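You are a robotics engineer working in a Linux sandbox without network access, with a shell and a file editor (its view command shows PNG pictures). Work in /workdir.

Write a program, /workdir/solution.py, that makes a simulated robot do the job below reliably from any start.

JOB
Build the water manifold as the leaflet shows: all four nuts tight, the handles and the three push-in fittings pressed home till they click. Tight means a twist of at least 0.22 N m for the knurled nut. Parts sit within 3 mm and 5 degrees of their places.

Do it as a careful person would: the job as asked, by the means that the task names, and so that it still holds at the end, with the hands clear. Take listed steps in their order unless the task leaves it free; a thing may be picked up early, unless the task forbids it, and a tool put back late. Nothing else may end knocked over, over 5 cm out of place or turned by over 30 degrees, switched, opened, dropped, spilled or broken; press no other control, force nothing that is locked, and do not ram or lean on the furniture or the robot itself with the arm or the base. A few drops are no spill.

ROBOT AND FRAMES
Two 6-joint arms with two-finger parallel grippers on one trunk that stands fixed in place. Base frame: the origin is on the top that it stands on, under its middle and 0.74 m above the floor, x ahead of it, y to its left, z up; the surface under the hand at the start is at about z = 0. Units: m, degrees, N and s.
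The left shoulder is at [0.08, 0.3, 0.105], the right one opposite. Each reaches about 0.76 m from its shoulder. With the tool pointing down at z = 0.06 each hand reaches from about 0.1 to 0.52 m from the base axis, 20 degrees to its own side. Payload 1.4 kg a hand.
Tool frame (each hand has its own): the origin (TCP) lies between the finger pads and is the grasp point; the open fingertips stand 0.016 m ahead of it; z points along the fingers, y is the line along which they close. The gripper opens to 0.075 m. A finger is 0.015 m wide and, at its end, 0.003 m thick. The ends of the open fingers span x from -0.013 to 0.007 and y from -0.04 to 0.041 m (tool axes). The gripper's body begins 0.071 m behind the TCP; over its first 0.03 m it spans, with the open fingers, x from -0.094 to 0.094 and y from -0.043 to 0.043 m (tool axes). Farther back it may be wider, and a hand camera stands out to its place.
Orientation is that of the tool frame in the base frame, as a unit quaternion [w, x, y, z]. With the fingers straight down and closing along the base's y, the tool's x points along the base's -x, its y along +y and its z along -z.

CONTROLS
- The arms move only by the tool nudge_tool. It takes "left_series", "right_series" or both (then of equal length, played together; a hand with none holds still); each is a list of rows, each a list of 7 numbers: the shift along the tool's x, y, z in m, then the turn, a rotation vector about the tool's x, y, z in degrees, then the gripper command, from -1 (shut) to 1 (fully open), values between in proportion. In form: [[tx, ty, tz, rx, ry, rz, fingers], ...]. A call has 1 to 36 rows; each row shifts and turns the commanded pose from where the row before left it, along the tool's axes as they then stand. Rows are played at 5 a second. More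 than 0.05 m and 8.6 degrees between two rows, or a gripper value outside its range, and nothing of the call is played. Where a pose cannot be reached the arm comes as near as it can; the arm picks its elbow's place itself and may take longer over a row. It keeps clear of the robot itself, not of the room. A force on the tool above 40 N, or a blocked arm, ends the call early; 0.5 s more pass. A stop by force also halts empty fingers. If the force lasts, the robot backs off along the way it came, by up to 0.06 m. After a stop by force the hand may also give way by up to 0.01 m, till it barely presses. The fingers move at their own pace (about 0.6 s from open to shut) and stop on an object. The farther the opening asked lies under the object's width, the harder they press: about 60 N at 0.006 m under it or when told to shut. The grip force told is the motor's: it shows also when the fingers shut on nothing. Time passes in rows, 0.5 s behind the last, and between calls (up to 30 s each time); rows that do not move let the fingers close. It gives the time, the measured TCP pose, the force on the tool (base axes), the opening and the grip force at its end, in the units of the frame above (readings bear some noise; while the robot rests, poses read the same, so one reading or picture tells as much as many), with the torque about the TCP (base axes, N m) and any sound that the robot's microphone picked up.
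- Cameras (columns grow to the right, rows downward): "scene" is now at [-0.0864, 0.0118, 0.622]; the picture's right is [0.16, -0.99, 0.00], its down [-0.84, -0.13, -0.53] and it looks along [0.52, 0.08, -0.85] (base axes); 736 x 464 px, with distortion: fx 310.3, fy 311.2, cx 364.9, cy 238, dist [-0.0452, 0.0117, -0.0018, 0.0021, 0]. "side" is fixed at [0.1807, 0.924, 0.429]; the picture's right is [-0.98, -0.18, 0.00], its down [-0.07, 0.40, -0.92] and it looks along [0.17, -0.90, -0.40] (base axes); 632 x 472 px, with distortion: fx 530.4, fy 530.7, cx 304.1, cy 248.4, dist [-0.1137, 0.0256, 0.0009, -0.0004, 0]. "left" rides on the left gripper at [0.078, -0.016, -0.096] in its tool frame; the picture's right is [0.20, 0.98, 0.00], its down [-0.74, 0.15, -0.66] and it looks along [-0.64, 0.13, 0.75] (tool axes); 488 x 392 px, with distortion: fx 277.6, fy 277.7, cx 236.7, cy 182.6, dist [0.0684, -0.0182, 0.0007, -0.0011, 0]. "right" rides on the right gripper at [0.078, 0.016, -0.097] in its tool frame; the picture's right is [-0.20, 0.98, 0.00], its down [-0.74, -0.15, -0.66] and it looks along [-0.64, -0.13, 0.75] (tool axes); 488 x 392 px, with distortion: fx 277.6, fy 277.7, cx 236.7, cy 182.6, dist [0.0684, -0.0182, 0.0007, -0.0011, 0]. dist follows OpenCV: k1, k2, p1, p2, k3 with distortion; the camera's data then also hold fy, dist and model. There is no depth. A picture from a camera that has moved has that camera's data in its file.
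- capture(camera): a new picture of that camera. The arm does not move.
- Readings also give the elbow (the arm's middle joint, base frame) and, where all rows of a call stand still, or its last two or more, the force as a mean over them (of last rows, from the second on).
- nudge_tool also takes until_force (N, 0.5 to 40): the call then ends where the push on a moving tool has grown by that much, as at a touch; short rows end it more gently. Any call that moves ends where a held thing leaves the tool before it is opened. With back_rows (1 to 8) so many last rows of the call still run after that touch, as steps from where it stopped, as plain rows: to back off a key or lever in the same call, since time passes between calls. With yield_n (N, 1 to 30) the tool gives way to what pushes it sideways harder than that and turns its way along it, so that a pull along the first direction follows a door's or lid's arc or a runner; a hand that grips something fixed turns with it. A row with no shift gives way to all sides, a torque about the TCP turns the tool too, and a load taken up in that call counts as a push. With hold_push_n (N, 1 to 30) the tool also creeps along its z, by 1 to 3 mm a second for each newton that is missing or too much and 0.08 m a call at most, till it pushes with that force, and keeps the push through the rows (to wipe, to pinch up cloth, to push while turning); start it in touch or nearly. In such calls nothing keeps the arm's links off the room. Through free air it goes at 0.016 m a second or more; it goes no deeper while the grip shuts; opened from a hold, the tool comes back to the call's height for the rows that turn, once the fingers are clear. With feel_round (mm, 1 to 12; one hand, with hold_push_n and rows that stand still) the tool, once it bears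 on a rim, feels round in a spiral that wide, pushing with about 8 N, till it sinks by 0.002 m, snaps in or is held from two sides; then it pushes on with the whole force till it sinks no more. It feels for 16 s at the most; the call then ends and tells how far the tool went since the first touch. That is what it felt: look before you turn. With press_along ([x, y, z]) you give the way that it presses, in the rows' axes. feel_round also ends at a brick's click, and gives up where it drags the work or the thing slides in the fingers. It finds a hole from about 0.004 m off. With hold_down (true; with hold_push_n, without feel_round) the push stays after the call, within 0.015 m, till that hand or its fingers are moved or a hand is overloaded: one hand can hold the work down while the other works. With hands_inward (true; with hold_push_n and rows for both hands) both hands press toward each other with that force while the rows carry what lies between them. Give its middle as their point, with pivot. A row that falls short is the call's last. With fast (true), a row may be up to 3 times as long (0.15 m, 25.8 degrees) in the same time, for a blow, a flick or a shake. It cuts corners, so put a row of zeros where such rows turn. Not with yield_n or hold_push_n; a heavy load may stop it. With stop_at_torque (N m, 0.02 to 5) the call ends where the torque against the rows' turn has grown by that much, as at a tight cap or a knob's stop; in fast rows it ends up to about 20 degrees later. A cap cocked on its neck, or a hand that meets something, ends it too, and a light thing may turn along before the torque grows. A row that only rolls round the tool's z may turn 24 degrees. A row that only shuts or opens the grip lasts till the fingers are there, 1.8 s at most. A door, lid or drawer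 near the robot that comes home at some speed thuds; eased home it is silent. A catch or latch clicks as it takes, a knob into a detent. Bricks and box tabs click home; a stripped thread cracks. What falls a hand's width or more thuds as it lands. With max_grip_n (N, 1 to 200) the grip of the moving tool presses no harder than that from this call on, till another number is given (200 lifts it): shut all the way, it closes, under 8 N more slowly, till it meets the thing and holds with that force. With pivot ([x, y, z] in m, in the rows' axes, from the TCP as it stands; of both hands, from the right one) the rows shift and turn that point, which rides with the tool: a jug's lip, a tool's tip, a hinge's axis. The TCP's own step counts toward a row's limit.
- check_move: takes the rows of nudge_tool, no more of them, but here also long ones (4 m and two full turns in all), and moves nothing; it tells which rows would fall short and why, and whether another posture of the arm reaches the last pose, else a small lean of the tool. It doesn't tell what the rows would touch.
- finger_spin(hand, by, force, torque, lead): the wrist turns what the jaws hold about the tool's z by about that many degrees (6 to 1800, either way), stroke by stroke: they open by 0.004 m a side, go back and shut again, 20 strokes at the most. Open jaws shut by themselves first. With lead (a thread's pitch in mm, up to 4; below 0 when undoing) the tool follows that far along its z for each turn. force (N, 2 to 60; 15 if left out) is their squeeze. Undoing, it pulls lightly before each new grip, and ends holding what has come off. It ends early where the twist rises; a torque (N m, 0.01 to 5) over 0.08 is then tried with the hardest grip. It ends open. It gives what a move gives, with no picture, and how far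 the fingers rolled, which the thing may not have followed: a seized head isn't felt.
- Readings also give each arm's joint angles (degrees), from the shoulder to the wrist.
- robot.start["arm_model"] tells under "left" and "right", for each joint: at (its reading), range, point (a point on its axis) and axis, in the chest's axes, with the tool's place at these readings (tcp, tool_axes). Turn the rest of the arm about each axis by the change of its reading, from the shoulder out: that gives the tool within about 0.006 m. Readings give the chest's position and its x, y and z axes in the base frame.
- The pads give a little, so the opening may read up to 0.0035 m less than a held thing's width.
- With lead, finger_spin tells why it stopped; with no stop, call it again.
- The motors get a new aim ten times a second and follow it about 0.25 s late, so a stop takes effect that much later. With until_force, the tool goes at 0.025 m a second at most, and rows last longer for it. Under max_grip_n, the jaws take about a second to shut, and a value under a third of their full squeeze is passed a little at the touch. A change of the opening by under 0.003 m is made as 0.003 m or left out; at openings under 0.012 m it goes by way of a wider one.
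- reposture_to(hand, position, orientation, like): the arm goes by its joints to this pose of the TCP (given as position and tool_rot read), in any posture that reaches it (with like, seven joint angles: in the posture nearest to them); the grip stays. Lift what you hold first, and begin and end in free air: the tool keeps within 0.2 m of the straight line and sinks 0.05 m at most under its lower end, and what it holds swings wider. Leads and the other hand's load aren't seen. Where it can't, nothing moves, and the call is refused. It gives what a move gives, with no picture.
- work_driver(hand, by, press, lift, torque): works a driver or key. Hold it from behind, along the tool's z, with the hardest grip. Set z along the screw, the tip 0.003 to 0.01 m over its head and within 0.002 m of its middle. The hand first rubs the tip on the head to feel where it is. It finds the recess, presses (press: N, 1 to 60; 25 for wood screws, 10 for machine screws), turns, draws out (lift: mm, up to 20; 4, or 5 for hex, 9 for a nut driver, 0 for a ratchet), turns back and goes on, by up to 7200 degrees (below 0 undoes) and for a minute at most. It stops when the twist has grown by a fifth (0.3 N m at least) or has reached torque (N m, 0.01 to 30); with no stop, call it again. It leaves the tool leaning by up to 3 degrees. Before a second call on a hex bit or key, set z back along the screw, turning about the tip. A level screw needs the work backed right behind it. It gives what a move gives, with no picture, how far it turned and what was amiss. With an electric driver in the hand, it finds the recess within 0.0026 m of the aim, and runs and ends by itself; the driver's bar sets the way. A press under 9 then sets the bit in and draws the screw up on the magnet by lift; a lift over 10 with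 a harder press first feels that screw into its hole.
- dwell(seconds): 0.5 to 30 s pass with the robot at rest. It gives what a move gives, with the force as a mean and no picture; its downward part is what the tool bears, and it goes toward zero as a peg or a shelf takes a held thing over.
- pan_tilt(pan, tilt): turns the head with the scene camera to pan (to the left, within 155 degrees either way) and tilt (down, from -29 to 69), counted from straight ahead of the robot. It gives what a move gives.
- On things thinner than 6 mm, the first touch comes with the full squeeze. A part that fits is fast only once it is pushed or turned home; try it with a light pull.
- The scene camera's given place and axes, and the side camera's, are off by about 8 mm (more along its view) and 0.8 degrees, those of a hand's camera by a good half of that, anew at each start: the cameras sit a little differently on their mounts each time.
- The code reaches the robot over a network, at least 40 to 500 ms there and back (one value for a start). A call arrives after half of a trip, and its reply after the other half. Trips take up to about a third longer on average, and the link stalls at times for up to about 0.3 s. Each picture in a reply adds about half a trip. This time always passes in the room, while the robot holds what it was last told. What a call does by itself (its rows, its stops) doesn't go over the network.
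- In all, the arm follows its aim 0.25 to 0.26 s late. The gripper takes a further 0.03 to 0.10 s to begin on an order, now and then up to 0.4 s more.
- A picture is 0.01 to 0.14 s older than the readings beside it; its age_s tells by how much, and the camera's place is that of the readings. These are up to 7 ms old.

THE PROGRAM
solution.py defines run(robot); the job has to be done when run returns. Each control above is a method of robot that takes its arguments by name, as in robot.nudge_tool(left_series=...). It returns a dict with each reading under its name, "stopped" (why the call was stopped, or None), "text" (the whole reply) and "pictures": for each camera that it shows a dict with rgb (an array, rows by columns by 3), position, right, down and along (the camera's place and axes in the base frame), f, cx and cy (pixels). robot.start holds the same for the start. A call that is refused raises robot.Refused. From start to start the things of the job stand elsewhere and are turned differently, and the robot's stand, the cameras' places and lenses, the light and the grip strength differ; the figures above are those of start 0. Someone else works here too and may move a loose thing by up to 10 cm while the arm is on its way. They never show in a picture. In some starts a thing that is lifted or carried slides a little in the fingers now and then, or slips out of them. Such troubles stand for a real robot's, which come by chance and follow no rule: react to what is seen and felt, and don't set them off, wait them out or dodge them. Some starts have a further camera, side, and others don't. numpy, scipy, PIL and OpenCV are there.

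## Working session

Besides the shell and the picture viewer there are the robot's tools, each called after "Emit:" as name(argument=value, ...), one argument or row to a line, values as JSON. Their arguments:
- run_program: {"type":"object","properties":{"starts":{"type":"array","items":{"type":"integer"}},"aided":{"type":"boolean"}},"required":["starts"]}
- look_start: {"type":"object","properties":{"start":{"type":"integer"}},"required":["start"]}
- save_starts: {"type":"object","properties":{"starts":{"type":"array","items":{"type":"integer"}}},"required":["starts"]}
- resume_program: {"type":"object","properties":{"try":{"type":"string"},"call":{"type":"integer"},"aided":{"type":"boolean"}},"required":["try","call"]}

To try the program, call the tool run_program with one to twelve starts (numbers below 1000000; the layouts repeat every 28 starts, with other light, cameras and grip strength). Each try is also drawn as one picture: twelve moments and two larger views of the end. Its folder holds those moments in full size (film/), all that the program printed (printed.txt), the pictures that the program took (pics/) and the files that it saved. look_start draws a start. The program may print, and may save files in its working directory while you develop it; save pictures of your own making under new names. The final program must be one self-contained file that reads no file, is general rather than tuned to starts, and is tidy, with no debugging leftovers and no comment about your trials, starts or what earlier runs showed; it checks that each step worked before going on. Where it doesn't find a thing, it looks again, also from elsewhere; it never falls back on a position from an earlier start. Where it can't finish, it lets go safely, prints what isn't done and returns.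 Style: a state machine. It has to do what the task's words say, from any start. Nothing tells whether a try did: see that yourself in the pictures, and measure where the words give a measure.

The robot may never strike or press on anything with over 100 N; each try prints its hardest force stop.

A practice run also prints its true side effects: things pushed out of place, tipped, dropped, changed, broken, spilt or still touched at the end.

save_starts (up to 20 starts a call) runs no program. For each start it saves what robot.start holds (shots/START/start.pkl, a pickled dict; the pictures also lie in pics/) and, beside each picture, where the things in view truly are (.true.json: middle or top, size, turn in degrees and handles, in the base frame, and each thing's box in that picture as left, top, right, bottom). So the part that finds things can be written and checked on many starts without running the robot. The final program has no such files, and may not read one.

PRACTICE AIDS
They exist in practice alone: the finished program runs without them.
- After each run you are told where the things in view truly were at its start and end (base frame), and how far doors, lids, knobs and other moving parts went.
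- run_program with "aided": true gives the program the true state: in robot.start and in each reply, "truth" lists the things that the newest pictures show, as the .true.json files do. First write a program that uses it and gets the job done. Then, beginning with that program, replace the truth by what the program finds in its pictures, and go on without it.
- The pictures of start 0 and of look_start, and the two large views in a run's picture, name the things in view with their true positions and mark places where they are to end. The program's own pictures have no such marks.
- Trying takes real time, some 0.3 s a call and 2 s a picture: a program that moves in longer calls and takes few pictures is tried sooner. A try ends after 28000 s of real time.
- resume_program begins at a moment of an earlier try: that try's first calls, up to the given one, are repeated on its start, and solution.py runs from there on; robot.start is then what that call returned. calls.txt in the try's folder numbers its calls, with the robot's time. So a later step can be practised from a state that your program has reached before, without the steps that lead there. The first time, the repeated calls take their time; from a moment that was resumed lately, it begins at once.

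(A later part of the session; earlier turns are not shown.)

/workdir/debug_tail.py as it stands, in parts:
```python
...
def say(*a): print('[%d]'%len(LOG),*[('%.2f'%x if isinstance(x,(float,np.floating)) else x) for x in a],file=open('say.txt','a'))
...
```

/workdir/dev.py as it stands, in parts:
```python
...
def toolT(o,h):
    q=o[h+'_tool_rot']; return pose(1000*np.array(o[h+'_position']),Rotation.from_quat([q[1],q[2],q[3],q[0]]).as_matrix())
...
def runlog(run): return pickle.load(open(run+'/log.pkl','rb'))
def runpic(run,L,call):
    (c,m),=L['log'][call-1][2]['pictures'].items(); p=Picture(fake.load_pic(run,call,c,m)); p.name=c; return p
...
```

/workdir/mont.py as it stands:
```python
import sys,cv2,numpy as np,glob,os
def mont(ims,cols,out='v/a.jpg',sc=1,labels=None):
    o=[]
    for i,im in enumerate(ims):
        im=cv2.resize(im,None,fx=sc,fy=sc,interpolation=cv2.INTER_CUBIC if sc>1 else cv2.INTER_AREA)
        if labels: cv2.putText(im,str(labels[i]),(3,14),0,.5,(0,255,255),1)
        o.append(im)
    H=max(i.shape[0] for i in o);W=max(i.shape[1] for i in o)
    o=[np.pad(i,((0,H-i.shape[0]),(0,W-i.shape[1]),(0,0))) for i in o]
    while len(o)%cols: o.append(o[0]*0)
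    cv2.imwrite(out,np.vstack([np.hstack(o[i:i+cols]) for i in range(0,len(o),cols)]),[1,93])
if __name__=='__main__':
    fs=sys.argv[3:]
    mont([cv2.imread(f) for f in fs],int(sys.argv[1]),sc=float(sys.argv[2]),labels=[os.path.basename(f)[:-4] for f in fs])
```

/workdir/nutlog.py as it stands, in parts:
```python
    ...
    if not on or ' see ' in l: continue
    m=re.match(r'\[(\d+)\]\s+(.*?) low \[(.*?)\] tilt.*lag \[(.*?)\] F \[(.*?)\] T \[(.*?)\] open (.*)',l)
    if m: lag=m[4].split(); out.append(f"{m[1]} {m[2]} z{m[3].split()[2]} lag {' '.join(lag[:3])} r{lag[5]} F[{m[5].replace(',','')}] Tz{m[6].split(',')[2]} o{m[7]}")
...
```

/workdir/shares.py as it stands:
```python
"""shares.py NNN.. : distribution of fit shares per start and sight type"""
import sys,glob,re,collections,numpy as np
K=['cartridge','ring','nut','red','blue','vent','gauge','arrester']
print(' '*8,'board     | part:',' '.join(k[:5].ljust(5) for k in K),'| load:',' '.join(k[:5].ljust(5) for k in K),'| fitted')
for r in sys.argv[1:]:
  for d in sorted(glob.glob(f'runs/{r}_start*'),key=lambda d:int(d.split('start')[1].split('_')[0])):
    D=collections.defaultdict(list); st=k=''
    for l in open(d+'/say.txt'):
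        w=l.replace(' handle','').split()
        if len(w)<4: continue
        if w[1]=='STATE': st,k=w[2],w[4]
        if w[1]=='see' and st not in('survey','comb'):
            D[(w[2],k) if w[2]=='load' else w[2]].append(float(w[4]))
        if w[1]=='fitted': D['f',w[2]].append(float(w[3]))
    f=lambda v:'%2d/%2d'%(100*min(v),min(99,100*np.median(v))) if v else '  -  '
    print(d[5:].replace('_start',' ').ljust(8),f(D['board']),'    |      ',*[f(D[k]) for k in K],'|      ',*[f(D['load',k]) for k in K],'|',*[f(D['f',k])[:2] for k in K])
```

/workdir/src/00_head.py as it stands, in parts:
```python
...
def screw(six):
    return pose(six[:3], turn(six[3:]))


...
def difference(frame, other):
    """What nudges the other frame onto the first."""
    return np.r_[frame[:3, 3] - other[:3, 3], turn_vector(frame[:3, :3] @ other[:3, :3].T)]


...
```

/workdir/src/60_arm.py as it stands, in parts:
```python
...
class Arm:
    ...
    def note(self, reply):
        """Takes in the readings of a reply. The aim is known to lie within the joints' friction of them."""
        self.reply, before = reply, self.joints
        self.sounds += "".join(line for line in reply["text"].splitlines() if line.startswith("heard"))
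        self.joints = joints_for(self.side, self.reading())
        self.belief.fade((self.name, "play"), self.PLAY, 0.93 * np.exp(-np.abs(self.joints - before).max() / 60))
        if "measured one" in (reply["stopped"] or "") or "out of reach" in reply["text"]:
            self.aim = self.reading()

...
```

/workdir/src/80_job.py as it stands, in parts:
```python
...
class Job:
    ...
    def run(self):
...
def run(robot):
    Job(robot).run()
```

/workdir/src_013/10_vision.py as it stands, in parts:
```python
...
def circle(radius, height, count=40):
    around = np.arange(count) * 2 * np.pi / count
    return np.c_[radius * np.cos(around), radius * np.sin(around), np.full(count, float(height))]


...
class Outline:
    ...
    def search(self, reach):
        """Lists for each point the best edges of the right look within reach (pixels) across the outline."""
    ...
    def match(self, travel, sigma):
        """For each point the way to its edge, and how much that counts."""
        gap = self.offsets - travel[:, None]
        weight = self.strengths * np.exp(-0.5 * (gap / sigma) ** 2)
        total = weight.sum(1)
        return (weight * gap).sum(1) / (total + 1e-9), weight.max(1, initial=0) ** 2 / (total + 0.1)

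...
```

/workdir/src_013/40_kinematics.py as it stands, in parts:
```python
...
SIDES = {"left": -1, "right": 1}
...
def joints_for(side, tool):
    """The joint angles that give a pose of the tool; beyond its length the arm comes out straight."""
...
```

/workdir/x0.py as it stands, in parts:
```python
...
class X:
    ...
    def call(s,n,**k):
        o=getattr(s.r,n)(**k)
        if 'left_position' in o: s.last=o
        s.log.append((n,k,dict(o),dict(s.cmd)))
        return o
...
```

```bash
cd /workdir && cat > vw.py <<'EOF'
"""vw.py cols scale RUN call[r]... RUN call...  pictures of runs with the fitted outlines; scale>1 crops round the last fit"""
from dev import *
ims=[]; sc=float(sys.argv[2]); lab=[]
for a in sys.argv[3:]:
    if '_' in a: run='runs/'+a.replace('_','_start') if 'start' not in a else 'runs/'+a; L=runlog(run); continue
    c=int(a.rstrip('rl'))
    while L['log'][c-1][0]!='capture': c+=1
    p=runpic(run,L,c); im=cv2.resize(np.clip(p.rgb[...,::-1],0,255).astype(np.uint8),None,fx=sc,fy=sc,interpolation=cv2.INTER_CUBIC if sc>1 else cv2.INTER_AREA); mid=p.size/2
    for d in L['dump']:
        if d['call']==c and not (a.endswith('l') and d['name']!='load'):
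            if len(d['px']) and (mid==p.size/2).all(): mid=d['px'].mean(0)
            if not a.endswith('r'):
                for q,v in zip(d['px'],d['sup']): cv2.circle(im,tuple(np.rint(((q+.5)*sc-.5)*8).astype(int).tolist()),5,((0,255,0) if d['ok'] else (0,200,255)) if v>.4 else (255,0,255),-1,cv2.LINE_AA,3)
    if sc>1: im=cv2.getRectSubPix(im,(380,380),tuple(map(float,mid*sc)))
    ims.append(im); lab.append(run.split('start')[1]+':%d'%c)
mont(ims,int(sys.argv[1]),labels=lab)
EOF
python3 vw.py 4 2 014_30 600 616 014_35 654 671 159 014_54 645 014_10 778 788 014_15 98 105 325 653
```

```text
(no output)
```

View /workdir/v/a.jpg

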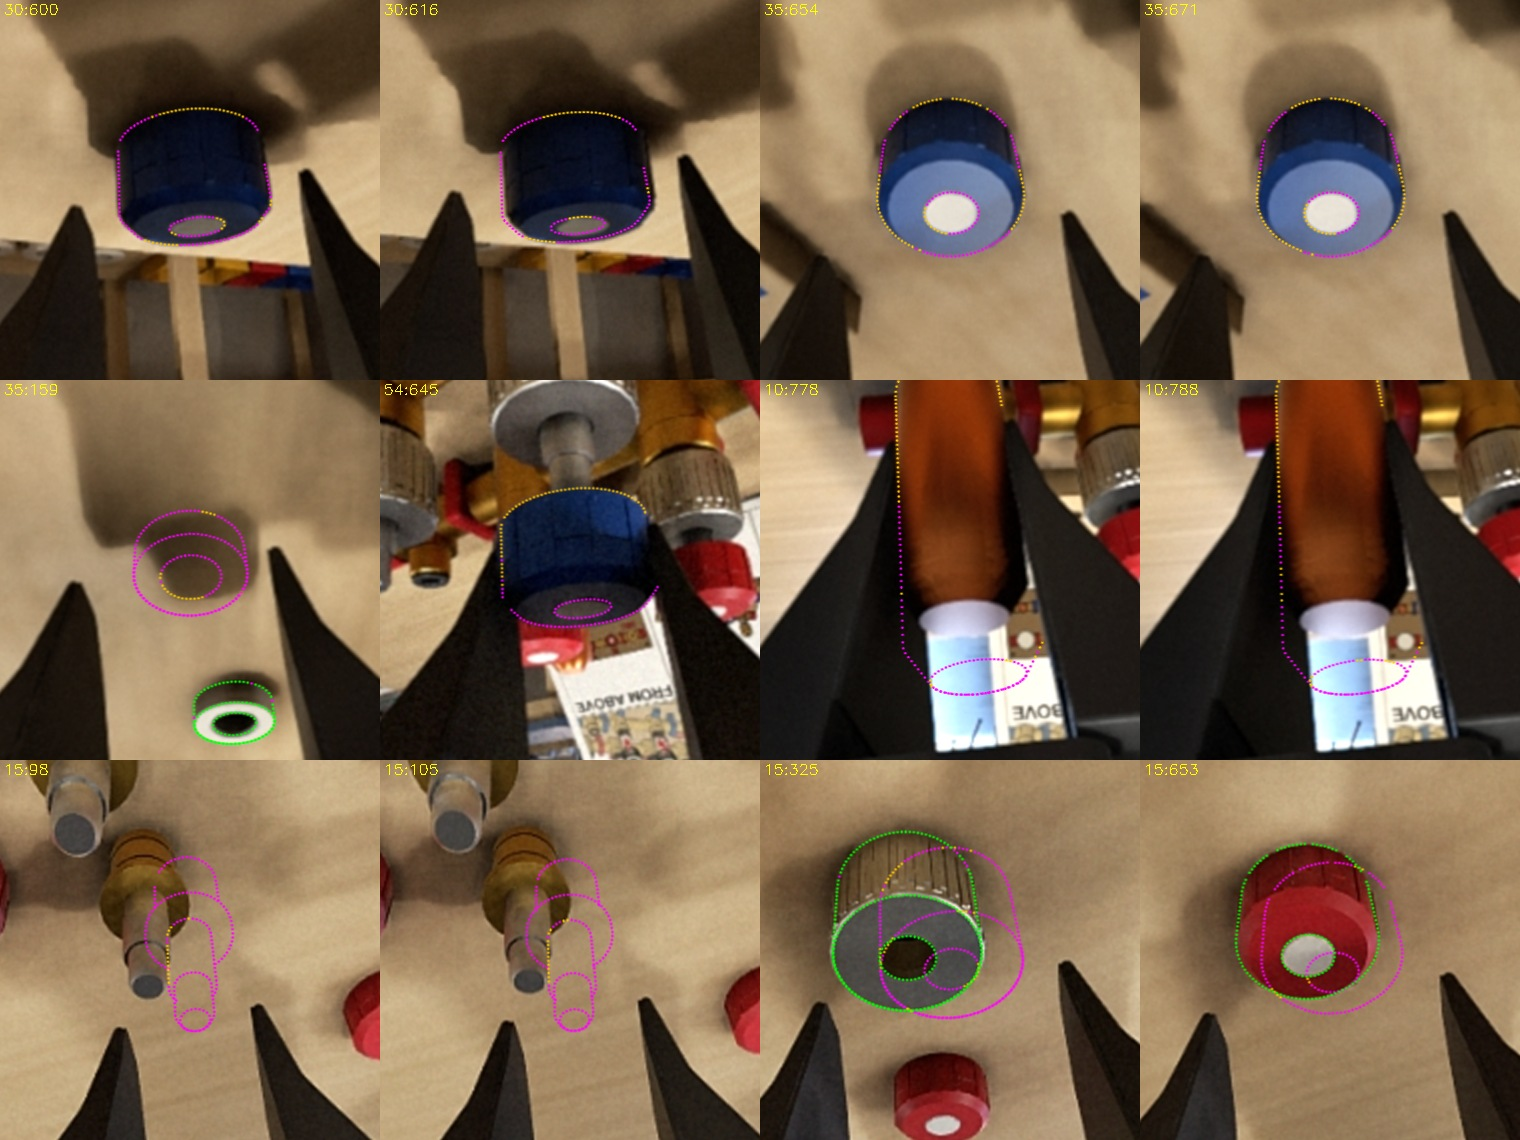

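```bash
cd /workdir && sed -n '/^\[25\]/,/^\[53\]/p' runs/014_start15/say.txt | grep -v truth | cut -c1-150 | head -60; grep -E '^\[[0-9]+\] (left|right) \[' runs/014_start15/say.txt | cut -c1-220
```

```text
[13] left [-0.1  0.1  0.7 -0.5 -0.1  1.9] [0.  0.  0.1 0.4 1.1 0. ] [-1.   1.1 -0.6  0.2 -0.9  0. ] [-3.1  3.   0.  -0.4  0.1  0. ] [310.3 -96.7   0.9]
[23] right [-0.2  1.3 -0.3  3.3  3.  -1.3] [0.  0.  0.  0.4 1.3 0. ] [ 1.5  0.9  0.5 -0.1  0.5 -0. ] [ 0.7 -4.4 -0.1  0.3 -0.1 -0.3] [305.1 -99.6   0.6]
```

```bash
cd /workdir && sed -n '/^\[540\]/,/^\[562\]/p' runs/014_start11/say.txt | grep -v -E 'see (cart|ring|nut|blue|vent|gauge|arr)' | cut -c1-190 | head -40; echo; sed -n '/^\[586\]/,/^\[601\]/p' runs/014_start41/say.txt | cut -c1-190 | tail -22
```

```text
(no output)
```

```bash
cd /workdir && cat > lg.py <<'EOF'
"""lg.py NNN_st from to [exclude-regex]"""
import sys,re
r=sys.argv[1]; r=r if 'start' in r else r.replace('_','_start',1); a,b=map(int,sys.argv[2:4]); x=sys.argv[4] if len(sys.argv)>4 else '^$'
for l in open(f'runs/{r}/say.txt'):
    m=re.match(r'\[(\d+)\] ',l)
    if m and a<=int(m[1])<=b and not re.search(x,l): print(re.sub(r'\s+',' ',l).replace('[ ','[')[:170])
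EOF
python3 lg.py 014_15 24 53 'wide|see load|truth (pack|knu)'; echo; python3 lg.py 014_11 540 562 'see (cart|ring|nut|blue|vent|gauge|arr)'; echo; python3 lg.py 014_41 590 601
```

```text
[29] see cartridge ok 0.74 n142 vis0.77 m9 [-8.3 1.9 2.4 -0.5 0.4 0. ] 
[29] STATE grasp left cartridge (cold pipe, left) t 139.50 
[32] see cartridge ok 0.75 n176 vis0.79 m1 [0.5 -0. 0.9 -0.4 0.2 0.3] 
[33] grasp err [1.4 0.4 0.9 -0.1 0.1 -0.1] 
[34] grasp err [-1.5 -0. -2. -0.1 -0.4 -0.2] 
[35] grasp err [-0.8 -0.4 -0.9 0.2 -0. 0. ] 
[36] gripped low [475.6 91.1 -0.1] tilt [-0. 0.] lag [0.2 -0.1 0.1 0. -0.1 0. ] F [1.0, -0.5, 0.8] T [0.04, 0.0, -0.01] open 13.10 55.10 
[37] STATE carry left cartridge (cold pipe, left) t 159.50 
[38] STATE align left cartridge (cold pipe, left) t 165.20 
[40] see board ok 0.78 n707 vis0.48 m1 [0.7 0.6 -0.3 0.1 0. -0. ] 
[40] align [-1.1 2. ] hold [-0.8 0.3 -1.1 0.1 -0.4 0. ] 
[40] truth valve cartridge [264. -59. 119.] yaw -98.00 tilt 1 [0.086, 0.152] 
[42] see board ok 0.78 n710 vis0.50 m1 [-0.3 0.1 -0.3 0.1 -0. -0.1] 
[42] align [0.7 -1. ] hold [-0.7 0.3 -1.2 0.1 -0.5 0. ] 
[42] truth valve cartridge [266. -62. 117.] yaw -98.00 tilt 1 [0.084, 0.151] 
[44] see board ok 0.78 n708 vis0.47 m2 [0.3 -0.1 -0.3 0.1 -0.1 -0. ] 
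[44] align [-0.7 1. ] hold [-0.6 0.3 -1.3 0.1 -0.6 0. ] 
[44] truth valve cartridge [265. -60. 119.] yaw -98.00 tilt 1 [0.085, 0.152] 
[46] see board ok 0.79 n715 vis0.50 m1 [-0.1 0.2 -0.2 0. 0. 0. ] 
[46] align [1. 0.1] hold [-0.5 0.3 -1.3 0.1 -0.6 0. ] 
[46] truth valve cartridge [267. -61. 117.] yaw -99.00 tilt 1 [0.084, 0.15] 
[48] see board ok 0.78 n717 vis0.47 m1 [-0.5 -0.1 0. -0. -0.1 0.1] 
[48] align [0.7 1.3] hold [-0.5 0.2 -1.3 0.1 -0.6 0. ] 
[48] truth valve cartridge [266. -60. 118.] yaw -98.00 tilt 1 [0.084, 0.151] 
[50] see board ok 0.78 n698 vis0.50 m1 [0.1 0.2 -0. 0. 0. -0.1] 
[50] align [1.2 -1. ] hold [-0.5 0.2 -1.3 -0. -0.6 0. ] 
[50] truth valve cartridge [266. -62. 121.] yaw -98.00 tilt 1 [0.088, 0.154] 
[52] see board ok 0.79 n721 vis0.47 m0 [0.1 -0.1 0. 0.1 -0. 0.1] 
[52] align [0.2 1.4] hold [-0.6 0.2 -1.2 0. -0.6 0. ] 
[52] truth valve cartridge [266. -60. 115.] yaw -98.00 tilt 1 [0.081, 0.148] 
[52] TROUBLE the hand does not come to rest over the place 
[52] STATE recover left cartridge (cold pipe, left) t 190.30 

[542] STATE choose right nut (cold pipe, right) t 1571.50 
[542] table [[0.5 0.6] 
[542] errand 0.54 right 10 [474.9 -423.8 0. ] red handle (hot pipe, left) None 
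[542] STATE approach right red handle (hot pipe, left) t 1571.50 
[545] see red handle NO 0.00 n0 vis0.95 m0 [0. 0. 0. -0. 0. -0.] 
[545] forget red handle [474.9 -423.8 0. ] 
[545] stray red handle 254 0.48 [501.9 -347.4 15.3 309.3 99.6] 
[545] see red handle ok 0.56 n64 vis0.76 m1 [0.5 0.3 0.7 2.9 0.5 1.2] 
[545] found red handle [502.8 -347.3 15.1 -50.9 102.4] 
[545] STATE choose right red handle (hot pipe, left) t 1582.30 
[545] errand 8.61 right 97 [502.8 -347.3 15.1] red handle (hot pipe, left) [502.8 -347.3 15.1] 
[545] STATE approach right red handle (hot pipe, left) t 1582.30 
[547] see red handle ok 0.47 n54 vis0.77 m21 [4.7 -0.1 1.7 2.4 0.7 -1.5] 
[547] STATE grasp right red handle (hot pipe, left) t 1590.40 
[550] see red handle ok 0.52 n75 vis0.79 m5 [1. -0.8 -1.3 0.5 0.1 -0.4] 
[551] grasp err [0.6 -0.1 2. -0. 0.3 -0.1] 
[552] grasp err [-0.1 -0.9 2.1 0.3 0.1 0. ] 
[553] grasp err [0.3 -1.6 1.7 0.2 0. 0.2] 
[554] gripped low [507.4 -346.6 17.8] tilt [36. -42.3] lag [-0.2 -0.7 3.2 0.1 0. -0.1] F [15.8, -4.0, 3.6] T [-0.07, 0.21, 0.01] open 37.10 59.60 
[554] TROUBLE a pose is out of reach 
[554] STATE recover right red handle (hot pipe, left) t 1605.50 
[557] STATE survey right red handle (hot pipe, left) t 1610.70 
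[561] see board ok 0.66 n296 vis0.56 m1 [0.1 -0.2 -2.2 -0. -0. 0.2] 
[561] locate [542.4 18.1 -0.5] 0.97 
[561] locate [542.4 18.2 -0.5] 0.97 
[561] see red handle ok 0.96 n35 vis0.97 m0 [0. -0.4 0.6 -0. -0. 0. ] 
[561] STATE calibrate right red handle (hot pipe, left) t 1625.10 
[561] STATE choose right red handle (hot pipe, left) t 1625.10 
[561] STATE carry right red handle (hot pipe, left) t 1625.10 
[561] STATE set_down right red handle (hot pipe, left) t 1625.10 
[562] wide 0.48 [-1.5 0.2 3. -0.1 3.1 0. ] 
[562] see load ok 0.52 n60 vis0.64 m2 [-0. 0.6 2.2 4.1 -1.1 -0.7] 
[562] TROUBLE there is no free place in reach 
[562] STATE recover right red handle (hot pipe, left) t 1625.10 

[592] see red handle NO 0.00 n0 vis0.87 m0 [0. -0. -0. -0. 0. -0.] 
[592] forget red handle [294.8 -466.1 0. ] 
[592] stray red handle 130 0.49 [241.1 -429. 15.4 306.7 95.3] 
[592] see red handle ok 0.60 n53 vis0.45 m1 [-0.5 0.1 0.4 3. 2.5 -1.5] 
[592] found red handle [240.9 -429.6 15.3 -50.5 97.9] 
[592] STATE choose right red handle (hot pipe, left) t 1643.10 
[592] errand 6.47 right 97 [240.9 -429.6 15.3] red handle (hot pipe, left) [240.9 -429.6 15.3] 
[592] STATE approach right red handle (hot pipe, left) t 1643.10 
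[594] see red handle ok 0.55 n61 vis0.74 m7 [-0.7 -0.9 -1.1 3.9 -1.1 0. ] 
[594] STATE grasp right red handle (hot pipe, left) t 1647.60 
[597] see red handle ok 0.51 n63 vis0.75 m4 [-0.1 -0.9 -0. 0.8 0.5 -0.8] 
[598] grasp err [-0.2 0.2 0.7 0. 0.1 -0.3] 
[599] gripped low [240.2 -428.5 15.5] tilt [35.6 -43.4] lag [0.2 0.1 0.2 0. 0.1 -0.1] F [-0.5, 0.4, 0.7] T [0.03, 0.0, -0.02] open 36.80 60.30 
[600] STATE carry right red handle (hot pipe, left) t 1658.50 
[600] STATE set_down right red handle (hot pipe, left) t 1658.50 
[601] wide 0.55 [-1.9 -0.1 3.1 0.1 4.2 0. ] 
[601] see load ok 0.68 n77 vis0.67 m3 [-0.1 1. 2.1 5.9 -1.3 -1.1] 
[601] TROUBLE there is no free place in reach 
[601] STATE recover right red handle (hot pipe, left) t 1658.50 
```

```bash
cd /workdir && python3 lg.py 014_10 400 422 'see |locate|truth|STATE (cal|cho)'; echo; python3 lg.py 014_10 770 841 'see |locate|truth|STATE (cal|cho|sur|rec|car)'; grep -c lag.0 runs/01[14]*/say.txt | tr '\n' ' '
```

```text
[401] grasp err [0.5 -1.2 1.5 -0. 0.1 0.2] 
[402] gripped low [281.7 215.4 0. ] tilt [-0. -0.] lag [0.2 -0.5 0.4 -0. -0. -0. ] F [-0.1, -0.3, 1.2] T [0.01, 0.03, -0.01] open 39.40 55.30 
[403] STATE carry left nut (hot pipe, left) t 1190.80 
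[405] STATE align left nut (hot pipe, left) t 1206.70 
[407] wide 0.91 [0. 0.2 -0.1 0.2 -0.1 -0. ] 
[407] align [1.1 -1.6] hold [0.5 0.1 1.4 0.2 0.1 0.2] 
[408] lag 0.05 [-7. 9.6 0.3 1.8 1.4 0.1] 
[408] TROUBLE something holds the left hand up 
[408] STATE recover left nut (hot pipe, left) t 1213.20 
[411] STATE survey left nut (hot pipe, left) t 1219.10 
[414] lag 0.60 [-6.3 9.6 24.6 0.7 1.4 -0.2] 
[414] TROUBLE something holds the left hand up 
[414] STATE recover left nut (hot pipe, left) t 1239.00 
[415] >> nudge_tool left hand out of reach, approached as far as the arm can: row 5 (row 5: joint 4 at its end (1 is at the shoulder); short by 0.007 m and 0.0 degrees) 
[417] STATE survey left nut (hot pipe, left) t 1245.40 
[420] STATE carry left nut (hot pipe, left) t 1248.90 

[772] grasp err [-1. -0.1 0. 0.1 -0.1 -0.1] 
[773] gripped low [485.5 -197.1 7.5] tilt [-0.1 0.1] lag [0.1 -0.1 0.6 -0. -0.2 -0.1] F [-2.3, -0.4, -0.7] T [-0.02, 0.0, -0.01] open 26.70 55.00 
[776] STATE align right arrester (cold pipe, right) t 2264.00 
[778] wide 0.38 [-2.9 0.3 -6.8 0.9 0.9 -0. ] 
[778] TROUBLE the arrester does not show in the fingers 
[786] STATE align right arrester (cold pipe, right) t 2297.50 
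[788] wide 0.40 [-3.4 0.3 -6.6 1. -0.1 -0. ] 
[788] TROUBLE the arrester does not show in the fingers 
[796] STATE align right arrester (cold pipe, right) t 2331.10 
[798] wide 0.44 [1.1 -0.2 -8.6 1. -1.9 -0. ] 
[798] TROUBLE the arrester does not show in the fingers 
[806] STATE align right arrester (cold pipe, right) t 2364.60 
[807] lag 0.05 [-1.5 -2.4 4.9 -0.1 -0.6 0.2] 
[808] wide 0.48 [0. -0.4 -8.4 0.2 1.8 0. ] 
[808] align [-11.4 -5. ] hold [-4.1 -0.1 -8.7 0.4 11. -0.2] 
[809] lag 0.05 [-0.2 -1.5 15.7 -0. -1.9 0. ] 
[809] TROUBLE something holds the right hand up 
[818] lag 0.60 [3.5 -17.2 -3.6 -4.7 -0.5 -0.8] 
[818] STATE align right arrester (cold pipe, right) t 2405.90 
[819] lag 0.05 [2.6 -16.8 -1.3 -4.5 -0.7 -0.7] 
[819] TROUBLE something holds the right hand up 
[824] lag 0.60 [0.2 6.1 -17. 3.2 1.8 0.8] 
[828] lag 0.60 [3.5 -17.6 -3.4 -4. -0.6 -1. ] 
[828] STATE align right arrester (cold pipe, right) t 2443.10 
[829] lag 0.05 [2.5 -17. -1.2 -4.5 -1.1 -0.4] 
[829] TROUBLE something holds the right hand up 
[834] lag 0.60 [3.1 5.1 -19.4 3.8 1.5 1.2] 
[834] TROUBLE something holds the right hand up 
[834] STATE give_up right arrester (cold pipe, right) t 2465.00 
[840] wide 0.61 [1.5 0. 0.1 -0. 0.1 0. ] 
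[841] lag 0.60 [1.7 5.5 -22.4 4.3 2. 1. ] 
[841] cpu 86.91 
runs/011_start0/say.txt:1 runs/011_start12/say.txt:0 runs/011_start13/say.txt:0 runs/011_start17/say.txt:0 runs/011_start19/say.txt:0 runs/011_start2/say.txt:2 runs/011_start23/say.txt:1 runs/011_start26/say.txt:3 runs/011_start3/say.txt:2 runs/011_start5/say.txt:1 runs/011_start7/say.txt:0 runs/011_start8/say.txt:4 runs/014_start10/say.txt:16 runs/014_start11/say.txt:1 runs/014_start14/say.txt:2 runs/014_start15/say.txt:2 runs/014_start30/say.txt:0 runs/014_start35/say.txt:0 runs/014_start40/say.txt:2 runs/014_start41/say.txt:2 runs/014_start47/say.txt:2 runs/014_start50/say.txt:1 runs/014_start54/say.txt:1 runs/014_start6/say.txt:0 
```

```bash
cd /workdir; grep -E 'lag 0' runs/014_start10/say.txt | tr -s ' '; cat > t.py <<'EOF'
from dev import *
np.set_printoptions(precision=1)
L=runlog('runs/014_start10')['log']
for a,b,h in ((403,416,'left'),(804,819,'right')):
  for i in range(a,b):
    n,k,o=L[i-1]
    if n!='nudge_tool' or h+'_series' not in k: continue
    T=toolT(L[i-2][2],h)
    for r in k[h+'_series']: T=T@screw(np.array(r[:6])*[1e3,1e3,1e3,1,1,1])
    print(i,len(k[h+'_series']),'%.1f'%(o['t']-L[i-2][2]['t']),toolT(o,h)[:3,3],'d',difference(toolT(o,h),T),np.array(o[h+'_joint angles']),o[h+'_ft_force'],o[h+'_opening'])
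EOF
python3 t.py
```

```text
[408] lag 0.05 [-7. 9.6 0.3 1.8 1.4 0.1]
[414] lag 0.60 [-6.3 9.6 24.6 0.7 1.4 -0.2]
[423] lag 0.60 [ 4. -12.7 -1.6 -2.1 -1.6 -0.1]
[424] lag 0.05 [ 1.7 -8.3 3.7 -1.7 -1.1 -0.1]
[426] lag 0.05 [-3.9 3. -3.5 1.4 1.2 -0. ]
[428] lag 0.05 [-4.7 5.2 1. 1.2 1. -0. ]
[430] lag 0.05 [-5. 6. -1.4 1.3 1. -0. ]
[807] lag 0.05 [-1.5 -2.4 4.9 -0.1 -0.6 0.2]
[809] lag 0.05 [-0.2 -1.5 15.7 -0. -1.9 0. ]
[818] lag 0.60 [ 3.5 -17.2 -3.6 -4.7 -0.5 -0.8]
[819] lag 0.05 [ 2.6 -16.8 -1.3 -4.5 -0.7 -0.7]
[824] lag 0.60 [ 0.2 6.1 -17. 3.2 1.8 0.8]
[828] lag 0.60 [ 3.5 -17.6 -3.4 -4. -0.6 -1. ]
[829] lag 0.05 [ 2.5 -17. -1.2 -4.5 -1.1 -0.4]
[834] lag 0.60 [ 3.1 5.1 -19.4 3.8 1.5 1.2]
[841] lag 0.60 [ 1.7 5.5 -22.4 4.3 2. 1. ]
403 7 2.2 [279.1 209.2  59.6] d [-2.1  1.2 -5.2  0.3  0.7  0. ] [ 23.8 -13.7   0.  131.2  44.   91.1  -3.1] [-0.1, 0.5, -2.8] 0.0394
404 36 8.2 [340.3  46.4 189.4] d [-0.7  1.3  2.6 -0.1 -0.6  0.2] [43.  14.8  0.  73.1 70.4 91.1 -2.9] [-7.6, 8.4, -9.5] 0.0394
405 35 7.7 [355.5 -78.7 169.5] d [ 6.4 -9.4  3.2 -1.9 -1.3 -0. ] [52.7 46.5  0.  28.3 83.5 91.1 -2.9] [-4.7, 6.5, -5.3] 0.0394
406 11 3.0 [351.1 -73.9 165.7] d [ 0.9 -2.3 -2.7  0.1 -0.2 -0.3] [52.8 45.8  0.  30.3 83.8 91.1 -3.1] [-0.4, -0.6, -3.4] 0.0394Traceback (most recent call last):
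  File "/workdir/t.py", line 8, in <module>
    T=toolT(L[i-2][2],h)
  File "/workdir/dev.py", line 10, in toolT
    q=o[h+'_tool_rot']; return pose(1000*np.array(o[h+'_position']),Rotation.from_quat([q[1],q[2],q[3],q[0]]).as_matrix())
      ~^^^^^^^^^^^^^^^
KeyError: 'left_tool_rot'
```

```bash
cd /workdir && cat > cmd.py_ <<'EOF'
EOF
rm cmd.py_; cat > aimlog.py <<'EOF'
"""aimlog.py NNN_st hand from to : integrated command (from the call before 'from') against the readings, in joints"""
from dev import *
np.set_printoptions(precision=1)
L=runlog('runs/'+sys.argv[1].replace('_','_start'))['log']; h=sys.argv[2]; a,b=map(int,sys.argv[3:5]); T=None
for i,(n,k,o) in enumerate(L,1):
    if n!='nudge_tool' or h+'_series' not in k or i>b: continue
    if i<a: T=toolT(o,h); continue
    Q=[]
    for r in k[h+'_series']: T=T@screw(np.array(r[:6])*[1e3,1e3,1e3,1,1,1]); Q.append(joints_for(SIDES[h],T))
    q=joints_for(SIDES[h],toolT(o,h))
    print(i,len(Q),'q',q,'q-cmd',q-Q[-1],'d',difference(toolT(o,h),T),'minJ3 %.0f'%min(x[2] for x in Q),o[h+'_ft_force'])
    if 'out of reach' in o['text'] or 'measured one' in o['text']: T=toolT(o,h)
EOF
python3 aimlog.py 014_10 left 403 432 | tr -s ' '; python3 aimlog.py 014_10 right 774 820 | tr -s ' ' | tail -18
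```

```text
403 7 q [ 23.8 -13.7 131.3 43.9 91.1 -3.1] q-cmd [-0. 0.5 0.8 -0.5 0. -0. ] d [-2.1 1.2 -5.2 0.3 0.7 0. ] minJ3 130 [-0.1, 0.5, -2.8]
404 36 q [43. 14.8 73.2 70.4 91.2 -2.9] q-cmd [-0. -0.6 1.7 -0.9 0.1 0.2] d [-1.1 1.8 -4.3 0.2 0.1 0.3] minJ3 71 [-7.6, 8.4, -9.5]
405 35 q [52.7 46.9 27.5 84. 91. -2.9] q-cmd [-0. -1. 2.7 -3.8 0. 0.2] d [ 5.8 -7.4 -1.5 -1.7 -1.2 0.3] minJ3 25 [-4.7, 6.5, -5.3]
406 11 q [52.8 45.7 30.4 83.8 91.2 -3.1] q-cmd [ 0.1 -0.3 2.1 -3.9 0.2 0. ] d [ 6.7 -9.8 -4.5 -1.6 -1.5 -0. ] minJ3 27 [-0.4, -0.6, -3.4]
408 11 q [52.8 43.9 34.5 84.3 91.3 -3. ] q-cmd [ 0.1 -0.6 2.2 -1.4 0.1 0.1] d [ 0. -0.1 -4.4 0.2 0. 0.1] minJ3 32 [-0.9, 2.1, -2.6]
409 2 q [52.7 43.7 34.6 84.8 91.2 -3. ] q-cmd [ 0. -0.2 1.6 -3.2 0. 0. ] d [ 5.6 -7.7 -4.1 -1.4 -1.1 -0. ] minJ3 33 [-4.6, 7.1, -6.1]
410 5 q [52.8 43.5 34.9 84.5 91.3 -3. ] q-cmd [ 0.1 -0.4 1.9 -3.5 0.1 0. ] d [ 5.8 -8.1 -3.8 -1.5 -1.3 -0. ] minJ3 33 [-0.9, 1.2, -3.1]
411 11 q [52.7 39.8 30.5 84.8 91.1 -3. ] q-cmd [ 0. -0.4 2.9 -4.3 -0. -0. ] d [ 7.5 -9.9 -6.3 -1.4 -1.1 -0. ] minJ3 28 [-1.7, 1.6, -5.4]
412 36 q [ 2.6 27.5 45.9 84.2 91.8 -3. ] q-cmd [ 0.2 -0.2 2.1 -4.7 -0.2 -0.1] d [15. -2.5 -4.5 -0.2 -2.8 -0.4] minJ3 23 [-10.2, 0.8, -11.9]
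413 36 q [-81.8 3.6 76.6 84.6 91.4 -1.3] q-cmd [ 0. 0.4 0.7 -0.4 -0.1 -0.2] d [ 0.2 0.7 -5.1 -0.8 0.1 -0.2] minJ3 45 [0.8, 7.8, 5.6]
414 15 q [-90.4 1.3 79.8 84.1 91.2 -1. ] q-cmd [ 0. 0.7 0.4 -0.2 -0. -0.2] d [ 0.1 1.5 -4.8 -0.9 0. -0.3] minJ3 76 [0.5, 1.2, 0.4]
415 5 q [-90.8 3.6 72.7 86.9 91.9 -1.3] q-cmd [-0.1 -1.1 3.8 -3.2 -0.6 0.3] d [ 1.5 2.9 -9.8 0.6 -0.6 0.2] minJ3 69 [0.7, -1.6, -3.5]
416 5 q [-90.8 3.6 72.7 86.9 91.9 -1.3] q-cmd [0. 0. 0. 0. 0. 0.] d [0. 0. 0. 0. 0. 0.] minJ3 73 [1.0, -2.0, -4.1]
417 10 q [-90.8 -1.5 68.2 86.7 92. -1.5] q-cmd [ 0. 0.6 0. 1.7 0.1 -0.2] d [-0.3 -5. -4.9 -2.3 0.2 -0.1] minJ3 68 [0.7, 1.0, -3.2]
418 13 q [-90. -2.2 89. 80.2 90.6 -0.1] q-cmd [ 0. -0.2 0. 1.2 0.6 -0.1] d [-1.9 -5.3 0.4 -1. 0.7 -0. ] minJ3 68 [-0.2, 0.6, -0.1]
421 36 q [-36. 12.5 69.4 80.1 91.2 -0.7] q-cmd [ 0.5 -0.5 0.9 0.4 -0.1 0.7] d [-1.7 -5.7 -1.9 -0.7 0.5 0.1] minJ3 69 [-5.9, -3.2, -8.0]
422 36 q [46.8 37.8 34.7 81.6 91.5 -2.2] q-cmd [ 0.5 2.4 -5.2 3.3 -0.1 0.8] d [-3.1 -3.9 3.2 0.1 0.7 0.2] minJ3 40 [7.5, -7.3, 6.6]
423 19 q [53.3 47.5 26.8 83.6 91.4 -2.5] q-cmd [ 0.6 2.2 -4.6 -0.6 -0.2 0.6] d [ 4. -15.4 4.4 -2.7 -1.5 -0.1] minJ3 31 [-8.3, 12.3, -9.7]
424 11 q [53.1 46.5 28.2 83.8 91.2 -2.7] q-cmd [ 0.5 2.4 -5.2 -1.8 -0.4 0.5] d [ 8.8 -20.4 5.7 -4. -2.4 -0.1] minJ3 33 [-3.0, 3.3, -4.8]
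426 12 q [53. 45.7 32.3 84.5 91.2 -2.8] q-cmd [ 0.5 3.3 -6. 0.1 -0.5 0.5] d [ 5.6 -17.4 1.6 -2.5 -1.2 -0.2] minJ3 36 [2.2, -2.7, -0.3]
428 11 q [52.9 45. 32.5 84.6 91.3 -3. ] q-cmd [ 0.6 3.3 -6.6 2.1 -0.4 0.5] d [ 1.3 -11.7 3.1 -1.3 -0.3 -0.2] minJ3 39 [0.3, -1.9, -0.4]
430 11 q [52.8 44.3 34.2 83.5 91.2 -3. ] q-cmd [ 0.5 2.7 -5.3 3.1 -0.4 0.5] d [-3.2 -5.5 2. -0. 0.7 -0.2] minJ3 39 [1.0, -1.2, 0.4]
432 11 q [52.7 45.2 33.1 82.4 91.2 -3. ] q-cmd [ 0.5 3. -5.4 3.1 -0.5 0.6] d [-2.8 -5.6 -0.9 0.2 1. -0.1] minJ3 38 [-1.9, 1.6, -3.0]
797 11 q [ 20.4 -10.9 108.7 72.5 92.2 13. ] q-cmd [-0.4 -0.1 0.2 -0.3 -0.2 -0.3] d [ 0.8 -0.9 -0.6 0.2 -0.2 -0.1] minJ3 107 [0.6, -0.5, -0.8]
799 5 q [ 20.5 -10.9 108.7 72.5 92.3 13.1] q-cmd [-0.3 -0.1 0.2 -0.3 -0. -0.2] d [ 0.8 -0.9 -0.6 0.1 -0.2 -0.1] minJ3 108 [0.8, -0.5, -0.7]
800 10 q [20.4 -9.2 96.2 83.5 92.2 12.8] q-cmd [-0.5 -0.6 0.8 -0.3 -0.2 -0.5] d [-1.4 -2.2 -1.4 0.1 -0. 0. ] minJ3 95 [-1.1, -0.9, -3.2]
801 36 q [-78.4 -2.7 89.6 80.2 90.3 1.3] q-cmd [-0. 0.1 0.1 0.4 -0.1 -0. ] d [-0.2 1.6 -1. 0.6 0.1 0. ] minJ3 89 [0.3, -2.0, 1.8]
802 11 q [-89.9 -1.6 88.6 79.7 90.2 -0.1] q-cmd [ 0.1 0.5 -0.1 0.4 0. -0.1] d [ 0.2 0.6 -2. 0.8 0.1 0.1] minJ3 89 [0.5, 1.9, -2.2]
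805 36 q [ -1.3 -8.8 104. 75. 91.8 10.1] q-cmd [-0.6 0.1 0.2 -0.1 -0.4 -0.6] d [-0.2 -1.8 -1.3 0.3 0.2 0. ] minJ3 88 [3.8, -0.9, 2.8]
806 16 q [ 20.3 -10.8 107.5 74.3 92.5 12.8] q-cmd [-0.6 -0.2 -0.1 0.3 -0. -0.5] d [-0.3 -2.9 1. -0.1 0.1 -0.1] minJ3 104 [0.8, -0.2, 0.6]
807 11 q [ 20.5 -11.7 108.2 73.6 92.6 12.7] q-cmd [-0.5 -0.9 -0.4 0.5 0.1 -0.6] d [-0.7 -2.8 4.8 0.1 -0.7 0.1] minJ3 108 [-0.7, -0.7, 3.4]
809 13 q [ 22.7 -22.6 118.7 62. 95.8 13.8] q-cmd [-0.2 -2.5 -2.6 2.6 0.7 -0.6] d [-0.7 -4. 20.1 0.1 -2.6 0.1] minJ3 113 [-4.2, -2.0, 15.4]
810 3 q [ 22.7 -22.6 118.3 62.3 96. 13.7] q-cmd [-0.4 -0.9 -0.7 0.8 0.1 -0.7] d [-0.4 -2.8 6.2 0. -0.8 0.2] minJ3 119 [2.3, -2.1, 7.9]
811 5 q [ 22.6 -22.6 118.3 62.3 95.8 13.6] q-cmd [-0.5 -0.9 -0.7 0.8 -0.1 -0.8] d [-0.4 -2.8 6.2 0.1 -0.8 0.2] minJ3 119 [-0.5, -1.3, 4.7]
812 11 q [ 22.7 -20. 106.5 72.3 95.8 13.9] q-cmd [-0.3 -0.6 0.8 -0. -0. -0.3] d [-2.3 -2.5 -1.8 -0.1 0.1 -0.1] minJ3 106 [-1.7, -0.3, -2.8]
813 36 q [-61.4 -6.6 94.4 77. 92.1 4.2] q-cmd [-0.5 0.3 0. 0.1 -0.3 -0.1] d [-1.1 -0.7 -1.5 0.5 -0. -0.3] minJ3 94 [-1.2, 5.5, -6.4]
814 19 q [-89.5 -2.9 90.7 78.4 90.7 0.2] q-cmd [-0.1 -0.1 0.6 -0.2 -0.2 -0.3] d [-0.3 0.9 -2.1 0.2 -0.1 0.2] minJ3 90 [0.5, 1.2, -0.9]
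817 36 q [-13.5 -14.8 110.8 66.5 89.8 0.1] q-cmd [-1. 0.3 0. 0.4 -0.6 -1. ] d [-2.1 -2.7 -1.4 0.4 0.6 0.1] minJ3 90 [0.9, -1.9, 1.7]
818 22 q [ 19.3 -20.7 119.4 61.7 93. -0.5] q-cmd [-0.9 -0.4 -0.1 0.7 3.7 -1.5] d [ 2.7 -15.3 1.6 -3.9 -1.2 -0.7] minJ3 112 [2.3, -3.4, 2.4]
819 12 q [ 19.4 -21.2 120.1 61.2 92.9 -0.5] q-cmd [-1.2 -0.7 -0.4 1.1 7.2 -2.8] d [ 6.4 -27.2 3.2 -7.3 -2.7 -1.1] minJ3 119 [1.2, -4.9, 3.5]
820 3 q [ 19.3 -21.2 120.2 61. 93.2 -0.5] q-cmd [-0.5 -0.8 -0.5 0.2 3.5 -0.9] d [ 4.9 -11.7 5.5 -3. -2.2 -0.8] minJ3 121 [-1.6, -1.1, 2.2]
```

```bash
cd /workdir && grep -hE '^\[[0-9]+\] (left|right) \[' runs/01[14]*/say.txt | tr -s ' ' | sed 's/\[ /[/g' | awk '{print $2,$3,$4,$5,$6,$7,$8}' | tr '\n' ';' | cut -c1-2200; echo; grep -E '^\[[0-9]+\] (left|right) \[' runs/014_start10/say.txt | tr -s ' '; python3 -c "
import pickle
s=pickle.load(open('shots/10/start.pkl','rb'))
print([j['range'] for j in s['arm_model']['left']['joints']] if 'joints' in s['arm_model']['left'] else s['arm_model']['left'])"
```

```text
left [0.1 0. 0.5 0.6 3.2 -0.9];right [0.6 0.5 -0.2 -0.3 0.9 -0.9];left [0.3 0.1 0.3 -2.4 0.5 -1.6];right [0.1 0.9 -0.7 1. 1.4 0.1];left [0. -0.3 0.7 1.6 0.9 -1.1];right [0.9 -0.8 -0.2 -0.6 -0.2 3.2];left [-0.2 -0.2 0.4 -1.5 -1. -0.2];right [1.1 -0.8 0.5 -3.7 -0.2 -0.1];left [2. 0.4 0.2 -1.2 2.2 1.4];right [-0.8 -0.2 1. 1.8 1.2 3.5];left [-0.3 -0.2 0.6 -1.3 -1.8 2.;right [0.2 -0.3 0.1 -0.3 0.5 -2.;left [0.3 -0.2 0.5 -3.8 -1.9 -1.2];right [-0.9 1. -0.6 1.4 0.3 -4.4];left [-2. 0.1 0.6 0.4 -2.3 -0.9];right [-0.8 1. -0.9 1. -0.7 0.4];left [0.3 -0.7 0.2 -1.5 1.6 -0.2];right [-0. 0.1 -0. -1.1 -0.3 0.7];left [-0.4 -0.1 0.2 1.4 -0. -0.9];right [0.3 0.2 0.3 0.6 1.6 -0.7];left [-0.4 0.5 0.9 2.2 -0.9 -4.3];right [0.4 0.1 0.5 0.6 -0.5 -1.2];left [-1.2 0.5 -0.1 0.6 0.1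 0.;right [0.5 -0.1 0.2 -2.6 0.6 -0.;left [-1.2 0. 0.5 2.8 -0.8 3.;right [2.1 -1.2 1. -4.7 -0. -0.5];left [0.7 0. 0.5 -0.9 0.9 -2.3];right [0.5 -0.5 0.6 -1.4 0.8 3.5];left [-0.8 0.1 0.7 0.2 0.8 -0.1];right [0.2 0.1 0. -1.1 -0.5 1.8];left [-0.1 0.1 0.7 -0.5 -0.1 1.9];right [-0.2 1.3 -0.3 3.3 3. -1.3];left [-1.2 -0.3 0.6 -1.3 -1.7 1.6];right [0.4 0.3 -0.5 -0.5 0.5 -2.1];left [-0.1 1.1 -0. 2.2 -0.6 -4.6];right [-0.4 -0.3 0.8 0.6 -0.3 -1.5];left [0.7 0.2 0.1 -2.1 0.5 -0.7];right [0.1 0.5 -0.3 1.2 1.3 -0.4];left [-0.3 0.1 0.2 1.7 1.2 -0.6];right [0.4 -0.5 0.5 -1.6 0.1 2.2];left [1.2 0.1 0.5 -1.2 2.6 1.4];right [-0.9 0.6 0.3 1.6 1. 2.6];left [0.9 0.5 -0.1 0.4 2.7 -2.4];right [0.3 0.2 0. 1.4 0.9 0.7];left [-0.2 0.2 0.3 0.6 -1.7 -0.2];right [-0.7 -0.2 0.3 1.5 -0.5 0.8];left [1.3 -0.3 0.4 -2.9 -0.2 2.;right [0.1 -0.1 0.2 0.4 1.4 -1.3];

[13] left [-1.2 0. 0.5 2.8 -0.8 3. ] [0. 0. 0.1 0.4 1.3 0. ] [ 0.8 0.8 -0. 0. 0.3 0. ] [-8.6 0.9 7.2 -0. 0. -0.1] [303.9 -99.9 0.7]
[23] right [ 2.1 -1.2 1. -4.7 -0. -0.5] [0. 0. 0.1 0.4 1.2 0. ] [-3. -0.3 -0.8 -0.1 -1. 0. ] [ 2.7 0.8 -3.6 -0.2 0.3 0.4] [313. -97.1 1.3]
{'at': [0.35, 25.63, 0.0, 77.13, 77.94, 89.6, 0.31], 'range': [[-148.0, 173.0], [-88.0, 118.0], [0.0, 0.0], [2.0, 175.0], [-88.0, 88.0], [2.0, 178.0], [-118.0, 118.0]], 'point': [[0.06, 0.3, -0.0409], [0.08, 0.2999, 0.0], [0.08, 0.2999, 0.0], [0.1942, 0.2992, 0.2381], [0.4464, 0.2976, 0.2425], [0.485, 0.2974, 0.168], [0.4451, 0.2974, 0.1332]], 'axis': [[0.0, 0.0, -1.0], [0.0061, 1.0, 0.0], [0.0, 0.0, 0.0], [0.0061, 1.0, 0.0], [0.0061, 1.0, 0.0], [0.9999, -0.0061, -0.0121], [0.0122, 0.007, 0.9999]], 'slides': [False, False, False, False, False, False, False], 'tcp': [0.3995, 0.2965, 0.0027], 'tool_axes': [[-0.9999, 0.0007, 0.0122], [0.0006, 1.0, -0.007], [-0.0122, -0.007, -0.9999]]}
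```

```bash
cd /workdir; cat > t.py <<'EOF'
import glob,pickle,re,numpy as np
R=[]
for d in glob.glob('runs/01[14]*'):
    L=pickle.load(open(d+'/log.pkl','rb'))['log']
    for l in open(d+'/say.txt'):
        m=re.match(r'\[\d+\] (left|right) \[(.*?)\]',l)
        if m:
            h=m[1]; off=list(map(float,m[2].split())); Q=np.array([o[h+'_joint angles'] for n,k,o in L if n=='nudge_tool']); R.append((off[3],Q[:,4].max(),off[5],Q[:,6].min(),Q[:,6].max()))
print(' '.join('%.1f:%.1f'%r[:2] for r in sorted(R)))
EOF
python3 t.py; python3 vw.py 4 0.8 014_10 724 014_50 759 014_47 227 232 245 256 014_15 98r 014_35 601
```

```text
-4.7:88.1 -3.8:80.7 -3.7:86.4 -2.9:84.7 -2.6:86.8 -2.4:84.0 -2.1:86.6 -1.6:86.7 -1.5:85.0 -1.5:85.5 -1.4:86.7 -1.3:86.2 -1.3:86.4 -1.2:83.5 -1.2:85.8 -1.1:86.5 -1.1:86.5 -0.9:85.6 -0.6:82.5 -0.5:86.6 -0.5:88.2 -0.3:85.7 -0.3:86.0 0.2:86.3 0.4:83.5 0.4:86.1 0.4:87.1 0.6:85.2 0.6:85.2 0.6:85.5 0.6:85.6 0.6:86.3 0.6:86.5 1.0:81.5 1.0:84.0 1.2:84.8 1.4:82.9 1.4:85.8 1.4:86.0 1.5:85.9 1.6:84.0 1.6:85.0 1.7:86.2 1.8:86.4 2.2:85.1 2.2:85.2 2.8:86.9 3.3:83.2
```

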